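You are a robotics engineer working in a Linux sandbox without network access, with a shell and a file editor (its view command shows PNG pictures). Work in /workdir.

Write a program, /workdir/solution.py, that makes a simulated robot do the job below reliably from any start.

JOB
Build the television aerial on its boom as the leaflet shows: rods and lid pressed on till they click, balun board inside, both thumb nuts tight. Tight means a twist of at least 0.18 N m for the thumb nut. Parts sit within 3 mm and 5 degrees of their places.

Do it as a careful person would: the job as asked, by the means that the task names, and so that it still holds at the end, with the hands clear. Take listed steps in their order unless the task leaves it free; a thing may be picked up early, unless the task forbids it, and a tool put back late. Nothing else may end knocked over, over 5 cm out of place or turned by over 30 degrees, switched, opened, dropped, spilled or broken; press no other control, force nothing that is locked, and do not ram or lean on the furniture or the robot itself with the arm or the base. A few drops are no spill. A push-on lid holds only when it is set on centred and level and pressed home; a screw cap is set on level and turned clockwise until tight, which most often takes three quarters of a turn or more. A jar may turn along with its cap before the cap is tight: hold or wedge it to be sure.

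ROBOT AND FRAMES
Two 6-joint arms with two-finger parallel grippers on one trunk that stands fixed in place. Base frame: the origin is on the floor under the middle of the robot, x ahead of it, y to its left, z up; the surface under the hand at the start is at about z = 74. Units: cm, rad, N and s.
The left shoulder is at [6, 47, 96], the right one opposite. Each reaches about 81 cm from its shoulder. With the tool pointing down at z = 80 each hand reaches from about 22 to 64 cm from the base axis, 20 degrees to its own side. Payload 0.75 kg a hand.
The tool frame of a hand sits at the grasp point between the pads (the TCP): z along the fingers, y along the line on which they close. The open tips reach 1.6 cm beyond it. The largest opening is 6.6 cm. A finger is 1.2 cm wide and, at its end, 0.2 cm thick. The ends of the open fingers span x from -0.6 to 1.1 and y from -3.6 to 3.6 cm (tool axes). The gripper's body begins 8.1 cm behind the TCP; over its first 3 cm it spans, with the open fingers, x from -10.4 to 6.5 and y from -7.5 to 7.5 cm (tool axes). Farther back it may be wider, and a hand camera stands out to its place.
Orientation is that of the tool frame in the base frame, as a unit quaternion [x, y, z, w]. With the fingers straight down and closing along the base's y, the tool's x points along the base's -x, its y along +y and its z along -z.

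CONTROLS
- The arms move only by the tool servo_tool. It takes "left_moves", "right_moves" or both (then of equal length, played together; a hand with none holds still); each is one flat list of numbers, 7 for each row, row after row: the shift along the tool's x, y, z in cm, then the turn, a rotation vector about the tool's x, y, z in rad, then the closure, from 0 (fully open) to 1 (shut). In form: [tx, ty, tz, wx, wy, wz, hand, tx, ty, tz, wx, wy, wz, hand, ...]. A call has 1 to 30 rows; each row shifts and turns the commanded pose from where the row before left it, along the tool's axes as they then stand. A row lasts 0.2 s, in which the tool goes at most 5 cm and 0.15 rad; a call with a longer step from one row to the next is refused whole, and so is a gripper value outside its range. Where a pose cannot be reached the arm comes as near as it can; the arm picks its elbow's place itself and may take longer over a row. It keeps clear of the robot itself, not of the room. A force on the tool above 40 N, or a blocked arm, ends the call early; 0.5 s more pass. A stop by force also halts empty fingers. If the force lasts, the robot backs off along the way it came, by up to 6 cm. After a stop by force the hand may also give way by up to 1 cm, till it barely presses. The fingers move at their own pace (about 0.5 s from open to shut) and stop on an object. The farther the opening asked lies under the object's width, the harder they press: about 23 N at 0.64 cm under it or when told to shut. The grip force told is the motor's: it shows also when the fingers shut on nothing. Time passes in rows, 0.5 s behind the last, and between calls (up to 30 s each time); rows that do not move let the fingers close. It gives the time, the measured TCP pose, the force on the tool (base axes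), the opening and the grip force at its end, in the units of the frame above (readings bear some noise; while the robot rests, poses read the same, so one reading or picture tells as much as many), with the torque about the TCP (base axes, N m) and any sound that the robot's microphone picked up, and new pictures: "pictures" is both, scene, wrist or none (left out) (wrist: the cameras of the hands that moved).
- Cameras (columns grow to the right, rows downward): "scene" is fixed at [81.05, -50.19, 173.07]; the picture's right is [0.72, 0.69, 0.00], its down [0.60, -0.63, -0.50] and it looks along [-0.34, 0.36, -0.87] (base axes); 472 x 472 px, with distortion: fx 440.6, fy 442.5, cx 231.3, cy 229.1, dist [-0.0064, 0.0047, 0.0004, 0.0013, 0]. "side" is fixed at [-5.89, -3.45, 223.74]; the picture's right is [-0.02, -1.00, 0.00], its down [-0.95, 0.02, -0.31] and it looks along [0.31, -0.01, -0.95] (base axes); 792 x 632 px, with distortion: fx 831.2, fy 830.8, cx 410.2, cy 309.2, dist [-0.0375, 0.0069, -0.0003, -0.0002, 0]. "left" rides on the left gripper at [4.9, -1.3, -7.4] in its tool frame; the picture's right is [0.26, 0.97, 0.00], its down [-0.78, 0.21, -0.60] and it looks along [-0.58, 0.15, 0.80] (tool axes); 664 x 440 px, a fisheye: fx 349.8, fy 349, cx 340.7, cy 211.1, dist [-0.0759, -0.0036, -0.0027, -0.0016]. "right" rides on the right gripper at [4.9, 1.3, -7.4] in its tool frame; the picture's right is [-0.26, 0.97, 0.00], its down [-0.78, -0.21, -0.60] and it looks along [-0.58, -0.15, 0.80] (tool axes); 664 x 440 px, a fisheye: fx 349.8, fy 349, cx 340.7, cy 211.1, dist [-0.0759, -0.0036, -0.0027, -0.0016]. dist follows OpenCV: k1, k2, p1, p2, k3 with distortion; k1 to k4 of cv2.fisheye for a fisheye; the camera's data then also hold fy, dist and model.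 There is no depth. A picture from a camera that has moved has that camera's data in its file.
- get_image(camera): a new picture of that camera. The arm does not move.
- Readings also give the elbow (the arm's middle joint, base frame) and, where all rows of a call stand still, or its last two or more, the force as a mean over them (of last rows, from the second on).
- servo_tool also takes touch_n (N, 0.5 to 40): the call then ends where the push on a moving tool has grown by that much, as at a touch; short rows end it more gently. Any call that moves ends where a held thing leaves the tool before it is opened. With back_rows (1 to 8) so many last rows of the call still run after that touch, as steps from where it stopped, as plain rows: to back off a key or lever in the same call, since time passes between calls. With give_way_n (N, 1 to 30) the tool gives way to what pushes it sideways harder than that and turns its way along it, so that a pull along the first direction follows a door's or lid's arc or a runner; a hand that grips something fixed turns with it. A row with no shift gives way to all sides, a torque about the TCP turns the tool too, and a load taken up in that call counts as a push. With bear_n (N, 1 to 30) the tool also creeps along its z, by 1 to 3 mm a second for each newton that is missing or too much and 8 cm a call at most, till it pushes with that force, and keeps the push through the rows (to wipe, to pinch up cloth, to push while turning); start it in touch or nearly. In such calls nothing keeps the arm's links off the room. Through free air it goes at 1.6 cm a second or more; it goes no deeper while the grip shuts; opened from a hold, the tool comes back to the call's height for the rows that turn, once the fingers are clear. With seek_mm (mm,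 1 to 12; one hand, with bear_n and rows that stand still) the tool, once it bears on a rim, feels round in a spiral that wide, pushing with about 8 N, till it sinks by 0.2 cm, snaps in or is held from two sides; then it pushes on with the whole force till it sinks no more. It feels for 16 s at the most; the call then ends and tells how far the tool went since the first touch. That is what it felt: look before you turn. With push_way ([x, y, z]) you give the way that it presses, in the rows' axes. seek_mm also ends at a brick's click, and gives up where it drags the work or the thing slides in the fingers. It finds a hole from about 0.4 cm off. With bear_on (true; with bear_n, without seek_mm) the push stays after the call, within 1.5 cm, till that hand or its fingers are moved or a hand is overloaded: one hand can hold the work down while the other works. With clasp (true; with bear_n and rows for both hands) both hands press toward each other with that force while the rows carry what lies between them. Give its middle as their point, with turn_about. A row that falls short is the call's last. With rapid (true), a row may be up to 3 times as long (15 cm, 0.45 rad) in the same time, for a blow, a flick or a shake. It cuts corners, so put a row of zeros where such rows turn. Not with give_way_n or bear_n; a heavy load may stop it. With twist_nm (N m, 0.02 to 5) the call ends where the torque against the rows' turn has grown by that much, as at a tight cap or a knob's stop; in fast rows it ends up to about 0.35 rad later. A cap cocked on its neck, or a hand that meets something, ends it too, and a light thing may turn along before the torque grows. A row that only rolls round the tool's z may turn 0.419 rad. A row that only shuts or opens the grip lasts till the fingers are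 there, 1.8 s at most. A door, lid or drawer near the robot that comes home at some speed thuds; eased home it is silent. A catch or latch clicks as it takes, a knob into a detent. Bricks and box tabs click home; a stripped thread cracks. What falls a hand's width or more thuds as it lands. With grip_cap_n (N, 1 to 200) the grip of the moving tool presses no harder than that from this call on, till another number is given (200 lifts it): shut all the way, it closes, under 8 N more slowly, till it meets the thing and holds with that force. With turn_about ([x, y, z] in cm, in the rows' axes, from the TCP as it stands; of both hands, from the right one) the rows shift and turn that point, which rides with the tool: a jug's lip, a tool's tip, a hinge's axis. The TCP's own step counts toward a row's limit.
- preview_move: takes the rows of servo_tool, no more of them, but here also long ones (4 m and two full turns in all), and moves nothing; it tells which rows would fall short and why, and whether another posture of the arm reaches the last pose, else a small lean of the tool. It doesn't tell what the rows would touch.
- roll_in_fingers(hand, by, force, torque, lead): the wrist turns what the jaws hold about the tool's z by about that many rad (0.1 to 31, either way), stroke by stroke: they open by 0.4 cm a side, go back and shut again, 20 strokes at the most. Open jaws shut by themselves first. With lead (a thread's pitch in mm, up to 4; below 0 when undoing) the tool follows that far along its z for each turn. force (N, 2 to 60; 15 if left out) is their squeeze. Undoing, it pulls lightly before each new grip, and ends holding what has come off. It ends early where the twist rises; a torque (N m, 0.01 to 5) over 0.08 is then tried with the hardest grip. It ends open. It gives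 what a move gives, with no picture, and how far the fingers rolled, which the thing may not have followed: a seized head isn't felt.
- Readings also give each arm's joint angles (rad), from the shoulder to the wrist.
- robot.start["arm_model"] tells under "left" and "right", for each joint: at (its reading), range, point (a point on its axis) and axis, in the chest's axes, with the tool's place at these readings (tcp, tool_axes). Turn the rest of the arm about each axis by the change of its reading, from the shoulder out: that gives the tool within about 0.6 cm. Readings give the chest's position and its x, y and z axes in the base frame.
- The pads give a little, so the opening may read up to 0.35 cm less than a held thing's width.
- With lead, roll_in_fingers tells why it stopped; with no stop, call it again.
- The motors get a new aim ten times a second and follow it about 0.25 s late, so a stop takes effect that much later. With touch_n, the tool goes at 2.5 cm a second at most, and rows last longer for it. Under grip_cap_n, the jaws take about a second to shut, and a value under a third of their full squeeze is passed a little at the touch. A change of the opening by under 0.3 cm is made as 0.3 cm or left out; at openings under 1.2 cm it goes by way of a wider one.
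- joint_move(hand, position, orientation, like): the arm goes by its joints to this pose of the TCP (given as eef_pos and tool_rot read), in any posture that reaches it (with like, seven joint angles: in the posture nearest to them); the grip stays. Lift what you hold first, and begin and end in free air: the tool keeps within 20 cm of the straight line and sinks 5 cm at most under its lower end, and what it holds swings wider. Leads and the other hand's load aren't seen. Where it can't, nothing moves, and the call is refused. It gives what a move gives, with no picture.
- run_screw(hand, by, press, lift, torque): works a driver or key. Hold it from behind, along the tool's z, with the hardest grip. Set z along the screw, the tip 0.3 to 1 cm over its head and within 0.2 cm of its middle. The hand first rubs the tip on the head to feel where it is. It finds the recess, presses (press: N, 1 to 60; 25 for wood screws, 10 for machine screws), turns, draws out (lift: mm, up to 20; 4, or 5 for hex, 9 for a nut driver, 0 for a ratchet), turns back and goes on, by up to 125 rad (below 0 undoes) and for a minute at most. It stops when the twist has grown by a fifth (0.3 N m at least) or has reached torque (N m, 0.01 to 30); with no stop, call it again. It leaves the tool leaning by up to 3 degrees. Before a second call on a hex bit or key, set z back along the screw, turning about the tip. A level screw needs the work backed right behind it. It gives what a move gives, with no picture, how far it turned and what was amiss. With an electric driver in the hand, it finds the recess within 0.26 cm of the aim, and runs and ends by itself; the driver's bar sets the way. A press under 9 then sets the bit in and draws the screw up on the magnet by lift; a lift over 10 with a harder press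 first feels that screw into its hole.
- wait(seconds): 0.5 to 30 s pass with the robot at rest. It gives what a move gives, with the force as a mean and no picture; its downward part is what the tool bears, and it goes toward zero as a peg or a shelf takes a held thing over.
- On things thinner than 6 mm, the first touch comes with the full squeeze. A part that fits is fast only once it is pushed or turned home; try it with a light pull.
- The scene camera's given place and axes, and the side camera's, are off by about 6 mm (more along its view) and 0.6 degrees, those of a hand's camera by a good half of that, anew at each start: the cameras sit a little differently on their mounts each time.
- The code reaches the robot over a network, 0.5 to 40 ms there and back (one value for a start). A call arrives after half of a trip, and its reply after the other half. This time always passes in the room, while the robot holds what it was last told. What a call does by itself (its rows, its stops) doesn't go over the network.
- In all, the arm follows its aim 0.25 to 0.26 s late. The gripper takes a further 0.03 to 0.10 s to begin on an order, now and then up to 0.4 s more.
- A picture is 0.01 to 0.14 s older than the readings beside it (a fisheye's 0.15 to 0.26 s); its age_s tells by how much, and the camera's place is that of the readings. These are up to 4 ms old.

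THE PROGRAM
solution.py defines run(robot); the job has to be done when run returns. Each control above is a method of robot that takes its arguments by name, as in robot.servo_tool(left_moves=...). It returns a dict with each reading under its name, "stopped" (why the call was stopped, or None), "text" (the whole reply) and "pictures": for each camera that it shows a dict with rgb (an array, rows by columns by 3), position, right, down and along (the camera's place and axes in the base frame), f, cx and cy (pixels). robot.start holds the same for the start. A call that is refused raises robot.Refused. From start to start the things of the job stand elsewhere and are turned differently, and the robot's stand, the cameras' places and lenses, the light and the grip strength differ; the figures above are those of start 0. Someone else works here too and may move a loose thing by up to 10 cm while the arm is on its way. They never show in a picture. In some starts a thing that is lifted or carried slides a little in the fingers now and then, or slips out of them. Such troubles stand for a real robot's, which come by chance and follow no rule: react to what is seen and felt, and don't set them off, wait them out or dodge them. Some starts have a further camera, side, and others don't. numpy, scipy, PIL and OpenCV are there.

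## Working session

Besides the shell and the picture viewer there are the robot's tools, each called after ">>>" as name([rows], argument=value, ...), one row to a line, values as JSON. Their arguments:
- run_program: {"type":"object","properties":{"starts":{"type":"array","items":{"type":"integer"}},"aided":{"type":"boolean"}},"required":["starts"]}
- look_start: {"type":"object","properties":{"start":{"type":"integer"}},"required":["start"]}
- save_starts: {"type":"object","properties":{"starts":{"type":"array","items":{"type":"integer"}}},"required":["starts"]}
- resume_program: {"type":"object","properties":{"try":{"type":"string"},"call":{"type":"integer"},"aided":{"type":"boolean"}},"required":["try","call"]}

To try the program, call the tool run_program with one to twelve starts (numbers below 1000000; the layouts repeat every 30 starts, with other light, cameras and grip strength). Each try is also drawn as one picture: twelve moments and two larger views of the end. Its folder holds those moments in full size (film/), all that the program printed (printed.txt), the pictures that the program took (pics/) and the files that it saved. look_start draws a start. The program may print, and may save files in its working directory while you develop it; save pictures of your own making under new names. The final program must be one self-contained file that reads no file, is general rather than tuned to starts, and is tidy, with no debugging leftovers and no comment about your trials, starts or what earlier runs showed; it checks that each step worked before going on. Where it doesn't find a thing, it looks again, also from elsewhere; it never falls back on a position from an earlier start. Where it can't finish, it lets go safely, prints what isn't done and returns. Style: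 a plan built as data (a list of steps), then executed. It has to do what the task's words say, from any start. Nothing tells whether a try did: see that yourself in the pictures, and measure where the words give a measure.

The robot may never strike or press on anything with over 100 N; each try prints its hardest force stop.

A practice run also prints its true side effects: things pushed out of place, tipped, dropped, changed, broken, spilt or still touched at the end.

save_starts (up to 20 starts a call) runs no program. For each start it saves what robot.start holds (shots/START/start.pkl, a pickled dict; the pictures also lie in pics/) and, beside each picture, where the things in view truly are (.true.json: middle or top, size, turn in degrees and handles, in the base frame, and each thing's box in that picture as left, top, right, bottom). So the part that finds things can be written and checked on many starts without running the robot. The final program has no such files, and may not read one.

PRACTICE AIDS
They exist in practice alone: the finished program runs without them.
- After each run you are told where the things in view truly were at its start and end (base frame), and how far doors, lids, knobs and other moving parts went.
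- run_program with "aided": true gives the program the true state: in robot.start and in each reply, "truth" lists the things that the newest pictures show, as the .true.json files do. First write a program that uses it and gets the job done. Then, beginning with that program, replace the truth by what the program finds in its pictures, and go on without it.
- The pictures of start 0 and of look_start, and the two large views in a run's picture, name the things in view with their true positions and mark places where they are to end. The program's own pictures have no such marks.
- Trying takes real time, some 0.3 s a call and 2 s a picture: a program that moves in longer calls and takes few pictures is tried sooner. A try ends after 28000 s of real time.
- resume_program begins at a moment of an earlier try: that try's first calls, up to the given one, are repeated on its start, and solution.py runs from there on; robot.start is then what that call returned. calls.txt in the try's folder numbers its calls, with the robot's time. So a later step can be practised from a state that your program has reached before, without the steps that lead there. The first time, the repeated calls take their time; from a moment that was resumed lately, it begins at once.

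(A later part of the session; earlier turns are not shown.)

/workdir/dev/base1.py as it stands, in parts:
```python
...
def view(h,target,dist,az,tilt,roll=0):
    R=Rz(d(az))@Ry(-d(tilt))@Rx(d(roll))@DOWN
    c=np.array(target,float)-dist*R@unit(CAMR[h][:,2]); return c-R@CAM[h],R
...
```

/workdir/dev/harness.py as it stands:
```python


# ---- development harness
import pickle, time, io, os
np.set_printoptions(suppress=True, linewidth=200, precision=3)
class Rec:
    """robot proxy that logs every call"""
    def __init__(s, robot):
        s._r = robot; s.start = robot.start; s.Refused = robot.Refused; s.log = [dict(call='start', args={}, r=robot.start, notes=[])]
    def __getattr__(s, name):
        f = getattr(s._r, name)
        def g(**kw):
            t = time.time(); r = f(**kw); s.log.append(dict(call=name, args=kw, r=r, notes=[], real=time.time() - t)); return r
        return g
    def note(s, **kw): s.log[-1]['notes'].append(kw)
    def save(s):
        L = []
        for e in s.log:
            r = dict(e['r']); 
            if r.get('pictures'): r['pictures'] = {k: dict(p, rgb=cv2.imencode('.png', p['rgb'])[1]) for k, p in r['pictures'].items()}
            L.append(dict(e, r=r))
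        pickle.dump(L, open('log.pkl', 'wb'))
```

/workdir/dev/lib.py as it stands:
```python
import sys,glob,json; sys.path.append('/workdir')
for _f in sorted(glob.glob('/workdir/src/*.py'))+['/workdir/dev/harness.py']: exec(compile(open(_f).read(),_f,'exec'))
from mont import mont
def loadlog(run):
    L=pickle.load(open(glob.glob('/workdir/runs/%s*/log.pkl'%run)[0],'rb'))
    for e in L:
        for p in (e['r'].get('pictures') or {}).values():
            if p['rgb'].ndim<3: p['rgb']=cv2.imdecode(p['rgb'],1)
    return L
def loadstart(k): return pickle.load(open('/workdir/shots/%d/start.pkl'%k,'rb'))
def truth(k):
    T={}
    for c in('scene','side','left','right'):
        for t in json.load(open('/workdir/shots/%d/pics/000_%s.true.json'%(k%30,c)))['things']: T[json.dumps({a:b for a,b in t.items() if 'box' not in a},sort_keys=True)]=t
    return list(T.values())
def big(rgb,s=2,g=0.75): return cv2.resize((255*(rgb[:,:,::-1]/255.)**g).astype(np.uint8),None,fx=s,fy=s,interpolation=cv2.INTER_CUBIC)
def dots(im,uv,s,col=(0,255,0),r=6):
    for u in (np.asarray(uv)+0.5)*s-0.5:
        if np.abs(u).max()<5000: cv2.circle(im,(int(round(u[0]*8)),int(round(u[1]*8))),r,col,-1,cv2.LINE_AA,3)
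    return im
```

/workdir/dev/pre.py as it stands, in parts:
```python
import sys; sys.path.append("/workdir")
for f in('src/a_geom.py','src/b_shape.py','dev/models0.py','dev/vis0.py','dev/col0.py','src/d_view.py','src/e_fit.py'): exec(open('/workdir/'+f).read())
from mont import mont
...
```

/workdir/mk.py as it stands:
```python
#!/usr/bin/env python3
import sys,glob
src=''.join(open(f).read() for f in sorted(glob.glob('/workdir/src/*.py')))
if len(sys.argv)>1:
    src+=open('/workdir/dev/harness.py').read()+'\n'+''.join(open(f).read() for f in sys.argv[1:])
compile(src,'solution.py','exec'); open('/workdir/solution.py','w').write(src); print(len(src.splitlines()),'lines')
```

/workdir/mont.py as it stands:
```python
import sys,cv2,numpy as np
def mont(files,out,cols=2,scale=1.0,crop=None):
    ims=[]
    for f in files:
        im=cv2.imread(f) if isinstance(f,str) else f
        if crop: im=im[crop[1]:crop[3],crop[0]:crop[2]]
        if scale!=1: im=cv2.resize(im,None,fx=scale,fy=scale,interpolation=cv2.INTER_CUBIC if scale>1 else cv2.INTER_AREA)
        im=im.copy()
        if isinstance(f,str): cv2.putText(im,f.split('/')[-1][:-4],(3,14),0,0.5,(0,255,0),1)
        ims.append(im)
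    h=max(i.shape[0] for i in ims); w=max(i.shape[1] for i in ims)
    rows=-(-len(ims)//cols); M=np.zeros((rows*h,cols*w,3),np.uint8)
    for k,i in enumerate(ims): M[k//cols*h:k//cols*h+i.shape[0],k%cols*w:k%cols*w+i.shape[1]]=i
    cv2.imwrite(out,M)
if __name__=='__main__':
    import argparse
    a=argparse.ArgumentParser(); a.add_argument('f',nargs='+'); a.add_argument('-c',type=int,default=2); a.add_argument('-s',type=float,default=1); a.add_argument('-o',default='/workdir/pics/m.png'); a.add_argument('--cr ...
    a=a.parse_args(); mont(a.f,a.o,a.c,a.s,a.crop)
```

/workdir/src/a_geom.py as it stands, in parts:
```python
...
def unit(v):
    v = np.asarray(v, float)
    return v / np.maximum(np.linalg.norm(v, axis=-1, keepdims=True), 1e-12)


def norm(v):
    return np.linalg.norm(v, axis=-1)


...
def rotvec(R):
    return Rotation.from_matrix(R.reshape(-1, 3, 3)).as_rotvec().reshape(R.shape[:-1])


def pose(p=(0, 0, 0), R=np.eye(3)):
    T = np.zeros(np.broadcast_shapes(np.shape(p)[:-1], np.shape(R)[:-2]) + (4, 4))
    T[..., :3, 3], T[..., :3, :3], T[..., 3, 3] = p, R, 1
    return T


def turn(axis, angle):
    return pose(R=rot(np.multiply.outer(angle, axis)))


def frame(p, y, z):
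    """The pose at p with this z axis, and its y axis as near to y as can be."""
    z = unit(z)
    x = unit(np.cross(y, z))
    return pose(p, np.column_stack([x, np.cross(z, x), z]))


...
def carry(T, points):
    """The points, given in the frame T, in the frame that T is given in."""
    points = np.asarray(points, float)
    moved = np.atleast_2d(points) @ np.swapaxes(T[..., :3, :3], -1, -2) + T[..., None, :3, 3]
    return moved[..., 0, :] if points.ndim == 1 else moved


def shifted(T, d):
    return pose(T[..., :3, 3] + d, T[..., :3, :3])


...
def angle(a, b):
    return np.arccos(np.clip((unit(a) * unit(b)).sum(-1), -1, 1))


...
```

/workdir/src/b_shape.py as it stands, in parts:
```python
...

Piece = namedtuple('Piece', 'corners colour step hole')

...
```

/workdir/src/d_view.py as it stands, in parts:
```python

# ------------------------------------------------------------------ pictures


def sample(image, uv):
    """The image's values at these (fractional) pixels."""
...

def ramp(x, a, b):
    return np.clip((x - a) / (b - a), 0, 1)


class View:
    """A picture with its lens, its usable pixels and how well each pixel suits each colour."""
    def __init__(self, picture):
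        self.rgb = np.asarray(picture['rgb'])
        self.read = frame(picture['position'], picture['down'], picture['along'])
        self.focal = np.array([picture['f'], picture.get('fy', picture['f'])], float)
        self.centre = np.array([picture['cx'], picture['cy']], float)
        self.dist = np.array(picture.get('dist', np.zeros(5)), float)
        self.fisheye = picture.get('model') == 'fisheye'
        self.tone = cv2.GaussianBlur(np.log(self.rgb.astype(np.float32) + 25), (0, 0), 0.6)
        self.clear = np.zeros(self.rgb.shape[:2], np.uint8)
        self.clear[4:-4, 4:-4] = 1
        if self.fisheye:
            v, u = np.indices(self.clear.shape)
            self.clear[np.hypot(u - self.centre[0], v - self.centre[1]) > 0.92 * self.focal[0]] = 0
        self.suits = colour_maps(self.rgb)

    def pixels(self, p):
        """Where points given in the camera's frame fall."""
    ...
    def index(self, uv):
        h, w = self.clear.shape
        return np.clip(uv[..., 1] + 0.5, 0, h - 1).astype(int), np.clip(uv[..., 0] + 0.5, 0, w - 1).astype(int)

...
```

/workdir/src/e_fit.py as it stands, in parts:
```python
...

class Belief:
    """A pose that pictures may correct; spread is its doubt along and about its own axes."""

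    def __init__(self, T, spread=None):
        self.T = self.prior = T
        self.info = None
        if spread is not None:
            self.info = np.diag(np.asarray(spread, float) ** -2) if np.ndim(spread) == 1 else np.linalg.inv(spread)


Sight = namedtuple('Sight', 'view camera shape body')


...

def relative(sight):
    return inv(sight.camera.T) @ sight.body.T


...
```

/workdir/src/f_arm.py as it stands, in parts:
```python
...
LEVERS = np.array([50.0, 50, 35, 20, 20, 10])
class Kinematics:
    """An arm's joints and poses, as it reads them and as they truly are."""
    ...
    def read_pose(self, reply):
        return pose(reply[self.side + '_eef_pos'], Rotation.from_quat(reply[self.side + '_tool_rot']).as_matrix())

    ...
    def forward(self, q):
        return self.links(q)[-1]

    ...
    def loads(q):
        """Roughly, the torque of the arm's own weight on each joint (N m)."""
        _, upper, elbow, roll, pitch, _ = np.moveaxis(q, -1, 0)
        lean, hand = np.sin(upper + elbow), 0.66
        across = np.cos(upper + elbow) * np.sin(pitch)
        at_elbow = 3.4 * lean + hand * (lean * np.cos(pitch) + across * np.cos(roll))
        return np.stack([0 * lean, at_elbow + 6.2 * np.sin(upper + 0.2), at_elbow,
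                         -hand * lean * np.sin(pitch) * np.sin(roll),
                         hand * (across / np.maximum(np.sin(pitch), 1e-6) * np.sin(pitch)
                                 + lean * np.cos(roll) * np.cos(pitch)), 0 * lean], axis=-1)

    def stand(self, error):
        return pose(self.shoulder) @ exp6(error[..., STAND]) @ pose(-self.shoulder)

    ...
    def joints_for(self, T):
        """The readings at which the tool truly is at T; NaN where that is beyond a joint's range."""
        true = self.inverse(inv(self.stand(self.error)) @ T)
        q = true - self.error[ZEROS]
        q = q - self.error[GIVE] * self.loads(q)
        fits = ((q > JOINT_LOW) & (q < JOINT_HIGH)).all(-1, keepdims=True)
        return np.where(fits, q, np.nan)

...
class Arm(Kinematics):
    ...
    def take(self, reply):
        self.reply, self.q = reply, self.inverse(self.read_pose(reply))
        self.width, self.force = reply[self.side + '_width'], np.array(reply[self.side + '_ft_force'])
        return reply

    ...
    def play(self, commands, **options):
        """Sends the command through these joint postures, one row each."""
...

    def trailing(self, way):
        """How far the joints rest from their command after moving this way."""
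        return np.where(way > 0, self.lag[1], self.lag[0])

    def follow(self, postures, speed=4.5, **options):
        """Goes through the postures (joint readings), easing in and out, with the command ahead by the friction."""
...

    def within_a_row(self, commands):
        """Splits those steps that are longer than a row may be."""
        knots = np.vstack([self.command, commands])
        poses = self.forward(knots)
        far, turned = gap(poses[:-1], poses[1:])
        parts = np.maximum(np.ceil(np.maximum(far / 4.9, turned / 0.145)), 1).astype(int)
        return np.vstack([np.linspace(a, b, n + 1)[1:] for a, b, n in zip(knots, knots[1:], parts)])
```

```bash
cd /workdir && python3 - <<'E'
s=open('src/f_arm.py').read()
a=s.index("        _, upper, elbow, roll, pitch, _ = np.moveaxis"); b=s.index("    def stand(")
s=s[:a]+'''        _, upper, elbow, roll, pitch, _ = np.moveaxis(q, -1, 0)
        out, up = np.sin(upper + elbow), np.cos(upper + elbow)
        at_elbow = 3.4 * out + 0.66 * (out * np.cos(pitch) + up * np.sin(pitch) * np.cos(roll))
        at_roll = -0.66 * out * np.sin(pitch) * np.sin(roll)
        at_pitch = 0.66 * (up * np.sin(pitch) + out * np.cos(pitch) * np.cos(roll))
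        return np.stack([0 * out, at_elbow + 6.2 * np.sin(upper + 0.2), at_elbow, at_roll, at_pitch, 0 * out], axis=-1)

'''+s[b:]
a=s.index("    def trailing("); b=s.index("    def within_a_row(")
s=s[:a]+'''    def follow(self, postures, speed=4.5, free=True, **options):
        """Goes through the postures, easing in and out, with the command ahead of each joint by its friction."""
        knots = np.vstack([self.q, postures])
        fine = np.vstack([knots[:1]] + [np.linspace(a, b, 13)[1:] for a, b in zip(knots, knots[1:])])
        poses = self.forward(fine)
        far, turned = gap(poses[:-1], poses[1:])
        along = np.r_[0, np.cumsum(np.maximum(far / speed, turned / 0.13) + 1e-9)]
        rows = np.arange(int(np.ceil(along[-1] + (2 if along[-1] > 1 else 0))))
        pace = np.minimum(np.minimum((rows + 1) / 2, (rows[::-1] + 0.5) / 2), 1)
        path = np.column_stack([np.interp(np.cumsum(pace) / pace.sum() * along[-1], along, joint) for joint in fine.T])
        trail, way, commands = self.q - self.command, np.zeros(6), []
        for a, b in zip(np.vstack([self.q, path]), path):
            way = np.where(np.abs(b - a) > 1e-5, np.sign(b - a), way)
            trail = np.where(way > 0, self.lag[1], np.where(way < 0, self.lag[0], trail))
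            commands.append(b - trail)
        arrived = self.play(self.within_a_row(commands), **options)
        if arrived and free:
            for lag, driven in zip(self.lag, (way < 0, way > 0)):
                lag += 0.7 * driven * (np.clip(self.q - self.command, -0.04, 0.04) - lag)
        return arrived

    def settle(self, T, within=0.1, tries=4):
        """Nudges the joints till the tool rests at T."""
        goal = self.joints_for(T)
        for _ in range(tries):
            far, turned = gap(self.tool, T)
            if far < within and turned < 0.12 * within:
                break
            self.follow([np.where(np.abs(goal - self.q) * LEVERS < 0.35 * within, self.q, goal)])

'''+s[b:]
open('src/f_arm.py','w').write(s)

s=open('src/d_view.py').read()
s=s.replace('''def ramp(x, a, b):
    return np.clip((x - a) / (b - a), 0, 1)
''','''def camera_pose(picture):
    return frame(picture['position'], picture['down'], picture['along'])


def colour_maps(rgb):
    """How well each pixel suits each of the colours, from 0 to 1."""
    hsv = cv2.cvtColor(cv2.GaussianBlur(rgb, (0, 0), 0.7).astype(np.float32) / 255, cv2.COLOR_RGB2HSV)
    h, s, v = hsv.transpose(2, 0, 1)

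    def hue(middle, full, none):
        return ramp(np.abs((h - middle + 180) % 360 - 180), none, full)

    maps = dict(blue=hue(213, 15, 30) * ramp(s, 0.15, 0.28),
                table=hue(38, 12, 22) * ramp(s, 0.08, 0.18) * ramp(s, 0.6, 0.5),
                orange=hue(20, 9, 14) * ramp(s, 0.3, 0.5),
                red=hue(0, 7, 12) * ramp(s, 0.35, 0.55),
                yellow=np.maximum(hue(50, 12, 20) * ramp(s, 0.15, 0.3), ramp(v, 0.92, 0.97)),
                green=hue(145, 25, 45) * ramp(s, 0.1, 0.25),
                metal=np.maximum(ramp(s, 0.32, 0.2), 0.3),
                black=ramp(v, 0.45, 0.25) * np.maximum(ramp(s, 0.45, 0.25), ramp(v, 0.15, 0.08)),
                grey=ramp(s, 0.32, 0.2),
                hole=ramp(v, 0.8, 0.5))
    return np.array([maps[name] for name in COLOURS])
''')
s=s.replace("self.read = frame(picture['position'], picture['down'], picture['along'])","self.camera = camera_pose(picture)")
s=s.replace("# ------------------------------------------------------------------ pictures\n","# ------------------------------------------------------------------ pictures\n")
open('src/d_view.py','w').write(s)
s=open('src/b_shape.py').read()
s=s.replace("Piece = namedtuple","COLOURS = ['blue', 'table', 'orange', 'red', 'yellow', 'green', 'metal', 'black', 'grey', 'hole']\nPiece = namedtuple")
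open('src/b_shape.py','w').write(s)
s=open('src/e_fit.py').read()
a=s.index("class Belief"); b=s.index("def relative")
s=s[:a]+'''class Belief:
    """A pose that pictures may correct, unless it comes without a covariance."""

    def __init__(self, T, covariance=None):
        self.T, self.prior, self.covariance = T, T, covariance
        self.info = None if covariance is None else np.linalg.inv(covariance)


Sight = namedtuple('Sight', 'view camera shape body')


'''+s[b:]
open('src/e_fit.py','w').write(s)
E
cat > dev/board0.py <<'E'
BOARD_TOP, BOARD_SIZE = 74.8, np.array([90.0, 34.0])

def find_board(view):
    """The board's pose from a fixed camera: a blue rectangle with table around it."""
    best = (-np.inf, None)
    blue, table = view.suits[:2]
    gain = (blue - table) * view.clear
    step, half = 0.5, np.array([85, 50])
    u, v = np.meshgrid(np.arange(-half[0], half[0], step), np.arange(-half[1], half[1], step))
    inner, outer = (tuple(int(n) for n in size / step + 1) for size in (BOARD_SIZE, BOARD_SIZE + 8))
    for yaw in np.arange(-120, -59, 1.5) * DEG:
        plane = shifted(turn(Z, yaw), [48, 0, BOARD_TOP])
        flat = sample(gain, view.pixels(carry(inv(view.camera) @ plane, np.column_stack([u.ravel(), v.ravel(), 0 * u.ravel()])))).reshape(u.shape)
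        score = 2 * cv2.boxFilter(flat, -1, inner, normalize=False) - cv2.boxFilter(flat, -1, outer, normalize=False)
        at = np.unravel_index(score.argmax(), score.shape)
        if score[at] > best[0]:
            best = score[at], plane @ pose([u[at], v[at], 0])
    return best[1]
E
cat > /tmp/a.py <<'E'
exec(open('/workdir/dev/lib.py').read()); exec(open('/workdir/dev/board0.py').read())
for k in range(30):
    S=loadstart(k); t=[x for x in truth(k) if x['name']=='aerial boom'][0]; out=[]
    for c in('scene','side'):
        B=find_board(View(S['pictures'][c])); out.append(np.r_[B[:2,3]-t['centre'][:2],np.degrees(rotvec(B[:3,:3])[2])+90].round(1))
    A=Kinematics(S,'left'); R=Kinematics(S,'right')
    print(k,t['centre'],out,A.shoulder,R.shoulder,A.mount[:3,3],R.mount[:3,3],S['pictures']['left']['f'],S['pictures']['left']['rgb'].shape,S['pictures']['right']['model'])
E
export OMP_NUM_THREADS=1; time python3 /tmp/a.py
```

```text
0 [46.0, -2.5, 80.0] [array([0., 2., 0.]), array([0. , 0.5, 0. ])] [ 5.98 46.99 95.98] [  5.98 -47.01  95.98] [ 4.779 -1.315 -7.427] [ 4.864  1.335 -7.441] 349.8 (440, 664, 3) fisheye
1 [46.0, 2.5, 80.0] [array([-1. ,  0.5,  0. ]), array([ 0.5, -0.5,  0. ])] [ 5.99 47.   96.  ] [  5.99 -47.    96.  ] [ 4.899 -1.276 -7.396] [ 4.841  1.265 -7.426] 349.8 (440, 664, 3) fisheye
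2 [46.0, 2.5, 80.0] [array([ 0.5, -0.5,  0. ]), array([0.5, 1. , 0. ])] [ 5.99 47.01 96.  ] [  5.99 -46.99  96.  ] [ 4.902 -1.326 -7.427] [ 4.829  1.27  -7.42 ] 349.8 (440, 664, 3) fisheye
3 [46.0, -12.5, 80.0] [array([1., 1., 0.]), array([1. , 0.5, 0. ])] [ 5.99 46.99 96.02] [  5.99 -47.01  96.02] [ 4.811 -1.305 -7.418] [ 4.869  1.344 -7.422] 349.8 (440, 664, 3) fisheye
4 [46.0, -7.5, 80.0] [array([ 2., -1.,  0.]), array([ 0.5, -0.5,  0. ])] [ 5.99 46.99 96.01] [  5.99 -47.01  96.01] [ 4.916 -1.305 -7.442] [ 4.852  1.22  -7.429] 349.8 (440, 664, 3) fisheye
5 [46.0, -7.5, 80.0] [array([ 0.5, -1. ,  0. ]), array([0.5, 0.5, 0. ])] [ 5.99 46.98 96.01] [  5.99 -47.02  96.01] [ 4.821 -1.34  -7.431] [ 4.834  1.32  -7.414] 349.8 (440, 664, 3) fisheye
6 [51.0, -2.5, 80.0] [array([1., 2., 0.]), array([ 0. , -1.5,  0. ])] [ 5.98 46.99 96.01] [  5.98 -47.01  96.01] [ 4.937 -1.26  -7.448] [ 4.889  1.215 -7.416] 349.8 (440, 664, 3) fisheye
7 [51.0, -7.5, 80.0] [array([-0.5, -1. ,  0. ]), array([ 0. , -0.5,  0. ])] [ 6.02 47.01 96.  ] [  6.02 -46.99  96.  ] [ 4.909 -1.251 -7.418] [ 4.859  1.247 -7.412] 349.8 (440, 664, 3) fisheye
8 [46.0, -2.5, 80.0] [array([-1. ,  0.5,  0. ]), array([1., 0., 0.])] [ 6.03 47.   96.  ] [  6.03 -47.    96.  ] [ 4.914 -1.315 -7.436] [ 4.866  1.24  -7.394] 349.8 (440, 664, 3) fisheye
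9 [46.0, 2.5, 80.0] [array([0. , 0.5, 0. ]), array([ 0.5, -0.5,  0. ])] [ 5.99 46.99 95.99] [  5.99 -47.01  95.99] [ 4.829 -1.341 -7.419] [ 4.826  1.32  -7.395] 349.8 (440, 664, 3) fisheye
10 [46.0, 2.5, 80.0] [array([ 1. , -1.5,  0. ]), array([ 0., -0.,  0.])] [ 6.01 46.99 96.  ] [  6.01 -47.01  96.  ] [ 4.864 -1.32  -7.414] [ 4.814  1.27  -7.414] 349.8 (440, 664, 3) fisheye
11 [46.0, 2.5, 80.0] [array([-1.5, -0. ,  0. ]), array([ 0.5, -0. ,  0. ])] [ 6.01 47.01 95.98] [  6.01 -46.99  95.98] [ 4.785 -1.224 -7.456] [ 4.896  1.315 -7.431] 349.8 (440, 664, 3) fisheye
12 [46.0, 2.5, 80.0] [array([0. , 1.5, 0. ]), array([-0.5, -0.5,  0. ])] [ 5.99 47.   96.  ] [  5.99 -47.    96.  ] [ 4.772 -1.3   -7.426] [ 4.881  1.33  -7.405] 349.8 (440, 664, 3) fisheye
13 [46.0, -7.5, 80.0] [array([-1.,  3.,  0.]), array([0.5, 0.5, 0. ])] [ 5.98 47.01 96.01] [  5.98 -46.99  96.01] [ 4.914 -1.3   -7.439] [ 4.844  1.209 -7.424] 349.8 (440, 664, 3) fisheye
14 [46.0, 2.5, 80.0] [array([ 0.5, -0. ,  0. ]), array([ 0.5, -0. ,  0. ])] [ 6.01 47.01 96.01] [  6.01 -46.99  96.01] [ 4.819 -1.275 -7.427] [ 4.901  1.32  -7.409] 349.8 (440, 664, 3) fisheye
15 [46.0, 2.5, 80.0] [array([ 0., -1.,  0.]), array([-0.5, -0. ,  0. ])] [ 6.   47.   96.01] [  6.   -47.    96.01] [ 4.917 -1.255 -7.435] [ 4.862  1.22  -7.428] 349.8 (440, 664, 3) fisheye
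16 [46.0, 2.5, 80.0] [array([-2. ,  2.5,  0. ]), array([-0.5,  0.5,  0. ])] [ 6.   46.99 95.98] [  6.   -47.01  95.98] [ 4.899 -1.25  -7.438] [ 4.879  1.24  -7.409] 349.8 (440, 664, 3) fisheye
17 [46.0, -2.5, 80.0] [array([ 0.5, -0. ,  0. ]), array([ 1. , -0.5,  0. ])] [ 5.99 47.01 96.01] [  5.99 -46.99  96.01] [ 4.894 -1.23  -7.448] [ 4.916  1.226 -7.41 ] 349.8 (440, 664, 3) fisheye
18 [46.0, -7.5, 80.0] [array([-0.5,  2. ,  0. ]), array([-0.5, -0. ,  0. ])] [ 6. 47. 96.] [  6. -47.  96.] [ 4.896 -1.29  -7.448] [ 4.882  1.235 -7.431] 349.8 (440, 664, 3) fisheye
19 [46.0, -12.5, 80.0] [array([ 1. , -0.5,  0. ]), array([0.5, 0. , 0. ])] [ 5.99 47.02 95.98] [  5.99 -46.98  95.98] [ 4.779 -1.269 -7.43 ] [ 4.899  1.325 -7.436] 349.8 (440, 664, 3) fisheye
20 [46.0, 2.5, 80.0] [array([ 1.4, -0. ,  1.5]), array([-1.,  1.,  0.])] [ 6.01 47.   96.01] [  6.01 -47.    96.01] [ 4.769 -1.315 -7.447] [ 4.849  1.32  -7.415] 349.8 (440, 664, 3) fisheye
21 [46.0, -2.5, 80.0] [array([0. , 0.5, 0. ]), array([0.5, 1. , 0. ])] [ 5.99 46.99 96.02] [  5.99 -47.01  96.02] [ 4.794 -1.315 -7.438] [ 4.844  1.335 -7.432] 349.8 (440, 664, 3) fisheye
22 [46.0, -7.5, 80.0] [array([ 0. , -0.5,  0. ]), array([0., 0., 0.])] [ 5.99 46.99 96.  ] [  5.99 -47.01  96.  ] [ 4.799 -1.255 -7.462] [ 4.867  1.33  -7.425] 349.8 (440, 664, 3) fisheye
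23 [46.0, 2.5, 80.0] [array([ 2.5, -1. ,  0. ]), array([-0.5, -0.5,  0. ])] [ 5.99 46.99 95.98] [  5.99 -47.01  95.98] [ 4.916 -1.24  -7.428] [ 4.862  1.225 -7.43 ] 349.8 (440, 664, 3) fisheye
24 [46.0, -7.5, 80.0] [array([-1. , -0.5,  0. ]), array([0.5, 0.5, 0. ])] [ 6.   47.   95.97] [  6.   -47.    95.97] [ 4.876 -1.24  -7.428] [ 4.912  1.27  -7.428] 349.8 (440, 664, 3) fisheye
25 [46.0, -7.5, 80.0] [array([0.5, 0. , 0. ]), array([ 0.5, -0.5,  0. ])] [ 6.   46.99 96.01] [  6.   -47.01  96.01] [ 4.896 -1.331 -7.419] [ 4.784  1.269 -7.44 ] 349.8 (440, 664, 3) fisheye
26 [46.0, -7.5, 80.0] [array([0. , 0.5, 0. ]), array([-1. , -0.5,  0. ])] [ 6.   47.01 96.01] [  6.   -46.99  96.01] [ 4.854 -1.255 -7.436] [ 4.911  1.325 -7.412] 349.8 (440, 664, 3) fisheye
27 [46.0, -7.5, 80.0] [array([-1. ,  0.5,  0. ]), array([0.5, 0. , 0. ])] [ 6.01 46.99 96.  ] [  6.01 -47.01  96.  ] [ 4.876 -1.385 -7.464] [ 4.802  1.265 -7.412] 349.8 (440, 664, 3) fisheye
28 [46.0, 2.5, 80.0] [array([-0.1, -0.1,  1.5]), array([ 0.5, -0. ,  0. ])] [ 6.   47.01 95.98] [  6.   -46.99  95.98] [ 4.909 -1.221 -7.418] [ 4.892  1.22  -7.408] 349.8 (440, 664, 3) fisheye
29 [46.0, 2.5, 80.0] [array([0. , 0.5, 0. ]), array([1., 1., 0.])] [ 6.01 47.   96.  ] [  6.01 -47.    96.  ] [ 4.929 -1.225 -7.425] [ 4.859  1.245 -7.431] 349.8 (440, 664, 3) fisheye
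real	0m13.070s
user	0m12.591s
sys	0m0.404s
```

```bash
cd /workdir && cat > dev/collect.py <<'E'
DOWN = turn(Y, np.pi)
def attitudes():
    out = []
    for lean, toward in [(0, 0)] + list(itertools.product((15, 30, 45), range(0, 360, 30))):
        tilt = turn([-np.sin(toward * DEG), np.cos(toward * DEG), 0], -lean * DEG)
        out.append(tilt @ turn(Z, np.arange(0, 360, 30) * DEG) @ DOWN)
    return np.concatenate(out)
ATT = attitudes()
def viewpoints(arm, target, distance):
    eye = arm.mount[:3, 3]; gaze = unit(5.4 * Z - eye)
    T = shifted(ATT, target - carry(ATT, eye + distance * gaze))
    q = arm.joints_for(T); ok = ~np.isnan(q[:, 0])
    return T[ok], q[ok], T[ok][:, :3, :3] @ gaze
def run(robot):
    robot = Rec(robot); rng = np.random.default_rng(int(abs(robot.start['left_eef_pos'][0]) * 100))
    B = find_board(View(robot.start['pictures']['scene'])); c = B[:3, 3]
    arms = {s: Arm(robot, s) for s in ('left', 'right')}
    def park(a): a.follow([a.joints_for(shifted(DOWN, [30, -a.sign * 47, 105]))])
    def up(a, z=101):
        T = a.tool; q = a.joints_for(shifted(T, max(0, z - T[2, 3]) * Z)); return a.q if np.isnan(q[0]) else q
    for a in arms.values():
        q = a.joints_for(shifted(DOWN, [30, -a.sign * 45, 105])); T = a.forward(q)
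        a.take(robot.joint_move(hand=a.side, position=T[:3, 3].tolist(), orientation=Rotation.from_matrix(T[:3, :3]).as_quat().tolist()))
        a.command = q; print(a.side, 'after joint_move', (a.q - q) * 1000, a.reply['t'])
    robot.get_image(camera='scene')
    for a in arms.values():
        s = -a.sign
        specs = [(-7, 12, 0, 36, 0), (-7, 36, 60, 34, 0), (8, 36, 150, 34, 0), (8, 12, -60, 34, 0), (0, 22, -120, 30, 0), (0, 4, 100, 30, 0)]
        specs += [(0, rng.uniform(0, 27), rng.uniform(-180, 180), 19, 1) for _ in range(7)]
        for k, (dx, dy, az, dist, wild) in enumerate(specs):
            target = c + [dx, s * dy, 9 * wild]
            T, q, d = viewpoints(a, target, dist)
            radial = unit((target - a.shoulder) * [1, 1, 0]); want = rot(s * az * DEG * Z) @ radial
            cost = angle(d, -Z) + 0.7 * angle(-T[:, :3, 0] * [1, 1, 0], want)
            if wild: cost = -angle(T[:, :3, 2], -Z) + rng.random(len(T)) * 0.5
            corners = carry(T, list(itertools.product((-10.4, 6.5), (-7.5, 7.5), (-8, -11))) + [(0, 0, 1.6), (0, 3.6, 1.6), (0, -3.6, 1.6), (0, 0, -20)])
            cost += 100 * (corners[:, :, 2].min(1) < 89.5) + 100 * (corners[:, :, 0].max(1) > c[0] + 17)
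            i = cost.argmin()
            if cost[i] > 50: continue
            a.closure = (0, 0.5, 0, 0.25, 0.7, 0, 0.85)[k % 7]
            above = a.joints_for(shifted(T[i], max(0, 101 - T[i][2, 3]) * Z))
            a.follow([up(a), q[i] if np.isnan(above[0]) else above, q[i]])
            e = [np.r_[gap(a.tool, T[i])]]
            if k % 2:
                for _ in range(3): a.settle(T[i], within=0.05, tries=1); e.append(np.r_[gap(a.tool, T[i])])
            robot.note(errs=e, lag=a.lag.copy())
            a.take(robot.get_image(camera=a.side)); robot.note(view=a.side, wild=wild)
        a.closure = 0; a.follow([up(a)]); park(a)
        print(a.side, a.lag * 1000)
    if abs(robot.start['left_eef_pos'][0] - 27.93) < 0.1:
        L, R = arms['left'], arms['right']
        Tr = frame([32, -14, 99], [-1, 0, 0], [0, np.sin(55 * DEG), -np.cos(55 * DEG)])
        if Tr[2, 0] > 0: Tr = Tr @ turn(Z, np.pi)
        R.follow([R.joints_for(Tr)])
        for k, yaw in enumerate((0, 45, 90, 180, 270, 90)):
            L.closure = 0.6 if k == 5 else 0
            L.follow([L.joints_for(shifted(turn(Z, yaw * DEG) @ DOWN, [32, 14, 91]))]); robot.get_image(camera='right'); robot.note(gripper=1)
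    robot.save()
E
./mk.py dev/board0.py dev/collect.py
```

```text
681 lines
```

>>> run_program(starts=[0,3,6,7])

```text
start 0: the program crashed; ended at 7 s after 5 calls; force stops 0; side effects: none; picture: runs/007_start0/film.png
truly, at the start (base frame, cm): dipole middle [55.0, 36.2, 76.2], turned 119.0 degrees; balun board middle [37.0, 32.7, 75.9], turned 122.0 degrees; reflector grid middle [49.0, -37.3, 80.2], turned -90.0 degrees; short director rod middle [34.0, 10.0, 75.7], turned 65.0 degrees; short director rod middle [31.9, -9.2, 75.7], turned -96.0 degrees; short director rod middle [33.6, -24.9, 75.7], turned 88.0 degrees; short director rod middle [33.7, -45.4, 75.7], turned -176.0 degrees; long director rod middle [60.9, 16.0, 75.7], turned -5.0 degrees; long director rod middle [57.7, -2.8, 75.7], turned 143.0 degrees; long director rod middle [59.7, -18.5, 76.3], turned 0.0 degrees; long director rod middle [56.7, -47.1, 75.7], turned 77.0 degrees; dipole lid middle [34.2, 23.5, 76.1], turned 21.0 degrees; thumb nut middle [32.1, -5.1, 76.1], turned -141.0 degrees; thumb nut middle [33.8, -13.5, 76.1], turned 64.0 degrees; aerial boom middle [46.0, -2.5, 80.0], turned -90.0 degrees; blue job board middle [46.0, -2.5, 74.4], turned -90.0 degrees
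truly, at the end (base frame, cm): dipole middle [55.0, 36.2, 76.2], turned 119.0 degrees; balun board middle [37.0, 32.7, 75.9], turned 122.0 degrees; reflector grid middle [49.0, -37.3, 80.2], turned -90.0 degrees; short director rod middle [34.0, 10.0, 75.7], turned 65.0 degrees; short director rod middle [31.9, -9.2, 75.7], turned -96.0 degrees; short director rod middle [33.6, -24.9, 75.7], turned 88.0 degrees; short director rod middle [33.7, -45.4, 75.7], turned -176.0 degrees; long director rod middle [60.9, 16.0, 75.7], turned -5.0 degrees; long director rod middle [57.7, -2.8, 75.7], turned 143.0 degrees; long director rod middle [59.7, -18.5, 76.3], turned 0.0 degrees; long director rod middle [56.7, -47.1, 75.7], turned 77.0 degrees; dipole lid middle [34.2, 23.5, 76.1], turned 21.0 degrees; thumb nut middle [32.1, -5.1, 76.1], turned -141.0 degrees; thumb nut middle [33.8, -13.5, 76.1], turned 64.0 degrees; aerial boom middle [46.0, -2.5, 80.0], turned -90.0 degrees; blue job board middle [46.0, -2.5, 74.4], turned -90.0 degrees
left after joint_move [ 9.302 17.641 -2.187 -2.167  4.826  7.388] 2.3
right after joint_move [ 6.193 16.105 -0.289 -0.398  2.29   4.21 ] 3.9
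Traceback (most recent call last):
  File "solution.py", line 670, in run
    a.take(robot.get_image(camera=a.side)); robot.note(view=a.side, wild=wild)
    ~~~~~~^^^^^^^^^^^^^^^^^^^^^^^^^^^^^^^^
  File "solution.py", line 526, in take
    self.reply, self.q = reply, self.inverse(self.read_pose(reply))
                                             ~~~~~~~~~~~~~~^^^^^^^
  File "solution.py", line 447, in read_pose
    return pose(reply[self.side + '_eef_pos'], Rotation.from_quat(reply[self.side + '_tool_rot']).as_matrix())
                ~~~~~^^^^^^^^^^^^^^^^^^^^^^^^
KeyError: 'left_eef_pos'

start 3: the program crashed; ended at 7 s after 5 calls; force stops 0; side effects: none; picture: runs/007_start3/film.png
truly, at the start (base frame, cm): dipole middle [50.2, 26.4, 76.2], turned 76.0 degrees; balun board middle [29.3, 31.9, 75.9], turned -140.0 degrees; reflector grid middle [49.0, -47.3, 80.2], turned -90.0 degrees; short director rod middle [33.4, 4.8, 75.7], turned 22.0 degrees; short director rod middle [31.3, -26.5, 75.7], turned -141.0 degrees; short director rod middle [38.1, -9.0, 75.7], turned -174.0 degrees; short director rod middle [32.7, -58.8, 75.4], turned -90.0 degrees; long director rod middle [54.8, -3.7, 75.7], turned 1.0 degrees; long director rod middle [59.7, -10.5, 76.3], turned 0.0 degrees; long director rod middle [55.9, -32.1, 75.7], turned -16.0 degrees; long director rod middle [54.0, -53.0, 76.3], turned 90.0 degrees; dipole lid middle [29.9, 21.3, 76.1], turned -65.0 degrees; thumb nut middle [29.6, -43.5, 76.1], turned 39.0 degrees; thumb nut middle [39.3, -26.6, 76.1], turned 174.0 degrees; aerial boom middle [46.0, -12.5, 80.0], turned -90.0 degrees; blue job board middle [46.0, -12.5, 74.4], turned -90.0 degrees
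truly, at the end (base frame, cm): dipole middle [50.2, 26.4, 76.2], turned 76.0 degrees; balun board middle [29.3, 31.9, 75.9], turned -140.0 degrees; reflector grid middle [49.0, -47.3, 80.2], turned -90.0 degrees; short director rod middle [33.4, 4.8, 75.7], turned 22.0 degrees; short director rod middle [31.3, -26.5, 75.7], turned -141.0 degrees; short director rod middle [38.1, -9.0, 75.7], turned -174.0 degrees; short director rod middle [32.7, -58.8, 75.4], turned -90.0 degrees; long director rod middle [54.8, -3.7, 75.7], turned 1.0 degrees; long director rod middle [59.7, -10.5, 76.3], turned 0.0 degrees; long director rod middle [55.9, -32.1, 75.7], turned -16.0 degrees; long director rod middle [54.0, -53.0, 76.3], turned 90.0 degrees; dipole lid middle [29.9, 21.3, 76.1], turned -65.0 degrees; thumb nut middle [29.6, -43.5, 76.1], turned 39.0 degrees; thumb nut middle [39.3, -26.6, 76.1], turned 174.0 degrees; aerial boom middle [46.0, -12.5, 80.0], turned -90.0 degrees; blue job board middle [46.0, -12.5, 74.4], turned -90.0 degrees
left after joint_move [ 3.237 13.537  1.461  1.326  0.947 -2.82 ] 2.8
right after joint_move [ 3.52  14.268  1.53   1.392  0.141  3.46 ] 4.0
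Traceback (most recent call last):
  File "solution.py", line 670, in run
    a.take(robot.get_image(camera=a.side)); robot.note(view=a.side, wild=wild)
    ~~~~~~^^^^^^^^^^^^^^^^^^^^^^^^^^^^^^^^
  File "solution.py", line 526, in take
    self.reply, self.q = reply, self.inverse(self.read_pose(reply))
                                             ~~~~~~~~~~~~~~^^^^^^^
  File "solution.py", line 447, in read_pose
    return pose(reply[self.side + '_eef_pos'], Rotation.from_quat(reply[self.side + '_tool_rot']).as_matrix())
                ~~~~~^^^^^^^^^^^^^^^^^^^^^^^^
KeyError: 'left_eef_pos'

start 6: the program crashed; ended at 6 s after 5 calls; force stops 0; side effects: none; picture: runs/007_start6/film.png
truly, at the start (base frame, cm): dipole middle [55.5, 31.9, 76.2], turned -90.0 degrees; balun board middle [42.8, 10.1, 75.9], turned 158.0 degrees; reflector grid middle [54.0, -37.3, 80.2], turned -90.0 degrees; short director rod middle [36.9, 9.1, 75.7], turned 159.0 degrees; short director rod middle [42.3, -10.5, 75.7], turned -9.0 degrees; short director rod middle [37.7, -28.4, 75.7], turned 124.0 degrees; short director rod middle [42.5, -43.0, 76.3], turned 90.0 degrees; long director rod middle [64.7, 17.5, 76.3], turned 0.0 degrees; long director rod middle [60.4, 11.6, 75.7], turned -170.0 degrees; long director rod middle [63.3, -19.8, 75.7], turned -149.0 degrees; long director rod middle [65.2, -48.8, 75.4], turned -90.0 degrees; dipole lid middle [36.2, 39.7, 76.1], turned -85.0 degrees; thumb nut middle [40.9, -48.5, 75.5], turned -14.0 degrees; thumb nut middle [37.5, -35.5, 76.5], turned 90.0 degrees; aerial boom middle [51.0, -2.5, 80.0], turned -90.0 degrees; blue job board middle [51.0, -2.5, 74.4], turned -90.0 degrees
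truly, at the end (base frame, cm): dipole middle [55.5, 31.9, 76.2], turned -90.0 degrees; balun board middle [42.8, 10.1, 75.9], turned 158.0 degrees; reflector grid middle [54.0, -37.3, 80.2], turned -90.0 degrees; short director rod middle [36.9, 9.1, 75.7], turned 159.0 degrees; short director rod middle [42.3, -10.5, 75.7], turned -9.0 degrees; short director rod middle [37.7, -28.4, 75.7], turned 124.0 degrees; short director rod middle [42.5, -43.0, 76.3], turned 90.0 degrees; long director rod middle [64.7, 17.5, 76.3], turned 0.0 degrees; long director rod middle [60.4, 11.6, 75.7], turned -170.0 degrees; long director rod middle [63.3, -19.8, 75.7], turned -149.0 degrees; long director rod middle [65.2, -48.8, 75.4], turned -90.0 degrees; dipole lid middle [36.2, 39.7, 76.1], turned -85.0 degrees; thumb nut middle [40.9, -48.5, 75.5], turned -14.0 degrees; thumb nut middle [37.5, -35.5, 76.5], turned 90.0 degrees; aerial boom middle [51.0, -2.5, 80.0], turned -90.0 degrees; blue job board middle [51.0, -2.5, 74.4], turned -90.0 degrees
left after joint_move [ 7.309 13.424  0.196 -0.749  0.503  5.341] 2.4
right after joint_move [ 6.485 17.117 -1.806 -2.564  0.98   4.594] 3.7
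Traceback (most recent call last):
  File "solution.py", line 670, in run
    a.take(robot.get_image(camera=a.side)); robot.note(view=a.side, wild=wild)
    ~~~~~~^^^^^^^^^^^^^^^^^^^^^^^^^^^^^^^^
  File "solution.py", line 526, in take
    self.reply, self.q = reply, self.inverse(self.read_pose(reply))
                                             ~~~~~~~~~~~~~~^^^^^^^
  File "solution.py", line 447, in read_pose
    return pose(reply[self.side + '_eef_pos'], Rotation.from_quat(reply[self.side + '_tool_rot']).as_matrix())
                ~~~~~^^^^^^^^^^^^^^^^^^^^^^^^
KeyError: 'left_eef_pos'

start 7: the program crashed; ended at 6 s after 5 calls; force stops 0; side effects: none; picture: runs/007_start7/film.png
truly, at the start (base frame, cm): dipole middle [57.5, 30.3, 76.2], turned 101.0 degrees; balun board middle [37.7, 36.5, 75.9], turned 74.0 degrees; reflector grid middle [54.0, -42.3, 80.2], turned -90.0 degrees; short director rod middle [37.4, 14.2, 75.7], turned -94.0 degrees; short director rod middle [43.4, 1.8, 75.7], turned 157.0 degrees; short director rod middle [42.1, -22.2, 75.7], turned -165.0 degrees; short director rod middle [39.0, -34.3, 75.7], turned -84.0 degrees; long director rod middle [64.7, 12.5, 76.3], turned 0.0 degrees; long director rod middle [64.7, -5.5, 76.3], turned 0.0 degrees; long director rod middle [58.6, -26.5, 75.7], turned -178.0 degrees; long director rod middle [64.7, -54.0, 75.3], turned -90.0 degrees; dipole lid middle [36.0, 26.0, 76.1], turned 89.0 degrees; thumb nut middle [35.3, -39.8, 76.1], turned 37.0 degrees; thumb nut middle [45.4, -56.1, 75.3], turned -61.0 degrees; aerial boom middle [51.0, -7.5, 80.0], turned -90.0 degrees; blue job board middle [51.0, -7.5, 74.4], turned -90.0 degrees
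truly, at the end (base frame, cm): dipole middle [57.5, 30.3, 76.2], turned 101.0 degrees; balun board middle [37.7, 36.5, 75.9], turned 74.0 degrees; reflector grid middle [54.0, -42.3, 80.2], turned -90.0 degrees; short director rod middle [37.4, 14.2, 75.7], turned -94.0 degrees; short director rod middle [43.4, 1.8, 75.7], turned 157.0 degrees; short director rod middle [42.1, -22.2, 75.7], turned -165.0 degrees; short director rod middle [39.0, -34.3, 75.7], turned -84.0 degrees; long director rod middle [64.7, 12.5, 76.3], turned 0.0 degrees; long director rod middle [64.7, -5.5, 76.3], turned 0.0 degrees; long director rod middle [58.6, -26.5, 75.7], turned -178.0 degrees; long director rod middle [64.7, -54.0, 75.3], turned -90.0 degrees; dipole lid middle [36.0, 26.0, 76.1], turned 89.0 degrees; thumb nut middle [35.3, -39.8, 76.1], turned 37.0 degrees; thumb nut middle [45.4, -56.1, 75.3], turned -61.0 degrees; aerial boom middle [51.0, -7.5, 80.0], turned -90.0 degrees; blue job board middle [51.0, -7.5, 74.4], turned -90.0 degrees
left after joint_move [ 8.264 15.952  0.173 -2.533  0.172  6.372] 2.0
right after joint_move [ 9.914 15.687 -0.588 -2.299  3.196 12.008] 3.3
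Traceback (most recent call last):
  File "solution.py", line 670, in run
    a.take(robot.get_image(camera=a.side)); robot.note(view=a.side, wild=wild)
    ~~~~~~^^^^^^^^^^^^^^^^^^^^^^^^^^^^^^^^
  File "solution.py", line 526, in take
    self.reply, self.q = reply, self.inverse(self.read_pose(reply))
                                             ~~~~~~~~~~~~~~^^^^^^^
  File "solution.py", line 447, in read_pose
    return pose(reply[self.side + '_eef_pos'], Rotation.from_quat(reply[self.side + '_tool_rot']).as_matrix())
                ~~~~~^^^^^^^^^^^^^^^^^^^^^^^^
KeyError: 'left_eef_pos'
```

```bash
ls /workdir/runs
```

```text
002_start1
004_start0
005_start0
006_start0
007_start0
007_start3
007_start6
007_start7
```

```bash
cd /workdir && sed -i 's/a.take(robot.get_image(camera=a.side)); robot.note/robot.get_image(camera=a.side); robot.note/' dev/collect.py && ./mk.py dev/board0.py dev/collect.py && cat > dev/stub.py <<'E'
import sys,runpy,pickle,numpy as np,os
os.chdir('/tmp'); G=runpy.run_path('/workdir/solution.py'); Rotation=G['Rotation']
class Robot:
    class Refused(Exception): pass
    def __init__(s,k):
        s.start=pickle.load(open('/workdir/shots/%d/start.pkl'%k,'rb')); s.r=dict(s.start); s.K={h:G['Kinematics'](s.start,h) for h in('left','right')}; s.T={h:s.K[h].read_pose(s.start) for h in s.K}; s.t=0
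    def rep(s):
        r=dict(s.r,pictures={},t=s.t)
        for h in s.T: r[h+'_eef_pos']=s.T[h][:3,3].tolist(); r[h+'_tool_rot']=Rotation.from_matrix(s.T[h][:3,:3]).as_quat().tolist()
        return r
    def servo_tool(s,**kw):
        for h in s.T:
            if h+'_moves' in kw:
                R=np.reshape(kw[h+'_moves'],(-1,7)); assert len(R)<=30 and np.isfinite(R).all(); s.t+=0.2*len(R)+0.5
                for r in R: assert np.linalg.norm(r[:3])<=5 and np.linalg.norm(r[3:6])<=0.15,r; s.T[h]=s.T[h]@G['exp6'](r[:6])
        return s.rep()
    def joint_move(s,hand,position,orientation,like=None): s.T[hand]=G['pose'](position,Rotation.from_quat(orientation).as_matrix()); return s.rep()
    def get_image(s,camera): return dict(pictures={camera:s.start['pictures'][camera]})
for k in sys.argv[1:]:
    r=Robot(int(k)); G['run'](r); print('time',r.t)
E
export OMP_NUM_THREADS=1; python3 dev/stub.py 0 3 6 7
```

```text
681 lines
left after joint_move [ 0. -0.  0. -0. -0.  0.] 0
right after joint_move [ 0. -0.  0. -0. -0.  0.] 0
left [[ 0.004  0.012  0.049  0.     0.     0.   ]
 [-0.    -0.    -0.    -0.002 -0.007 -0.   ]]
right [[ 0.     0.039  0.004  0.     0.     0.   ]
 [-0.    -0.    -0.    -0.001 -0.001 -0.   ]]
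time 196.10000000000005
left after joint_move [ 0. -0.  0. -0.  0.  0.] 0
right after joint_move [ 0. -0.  0. -0. -0.  0.] 0
left [[ 0.001  0.039  0.004  0.     0.     0.001]
 [-0.    -0.    -0.    -0.002 -0.081 -0.   ]]
right [[ 0.     0.012  0.004  0.     0.     0.   ]
 [-0.    -0.    -0.    -0.001 -0.002 -0.   ]]
time 174.8
left after joint_move [-0.  0.  0.  0. -0. -0.] 0
right after joint_move [ 0.  0.  0.  0. -0.  0.] 0
left [[ 0.     0.012  0.049  0.002  0.     0.   ]
 [-0.    -0.    -0.    -0.    -0.024 -0.   ]]
right [[ 0.     0.012  0.049  0.     0.     0.001]
 [-0.    -0.    -0.    -0.    -0.007 -0.   ]]
time 172.70000000000007
left after joint_move [ 0.  0.  0. -0. -0. -0.] 0
right after joint_move [-0. -0. -0.  0.  0. -0.] 0
left [[ 0.     0.003  0.015  0.     0.     0.015]
 [-0.001 -0.    -0.    -0.007 -0.007 -0.   ]]
right [[ 0.001  0.012  0.049  0.001  0.     0.   ]
 [-0.    -0.    -0.    -0.    -0.007 -0.001]]
time 166.50000000000003
```

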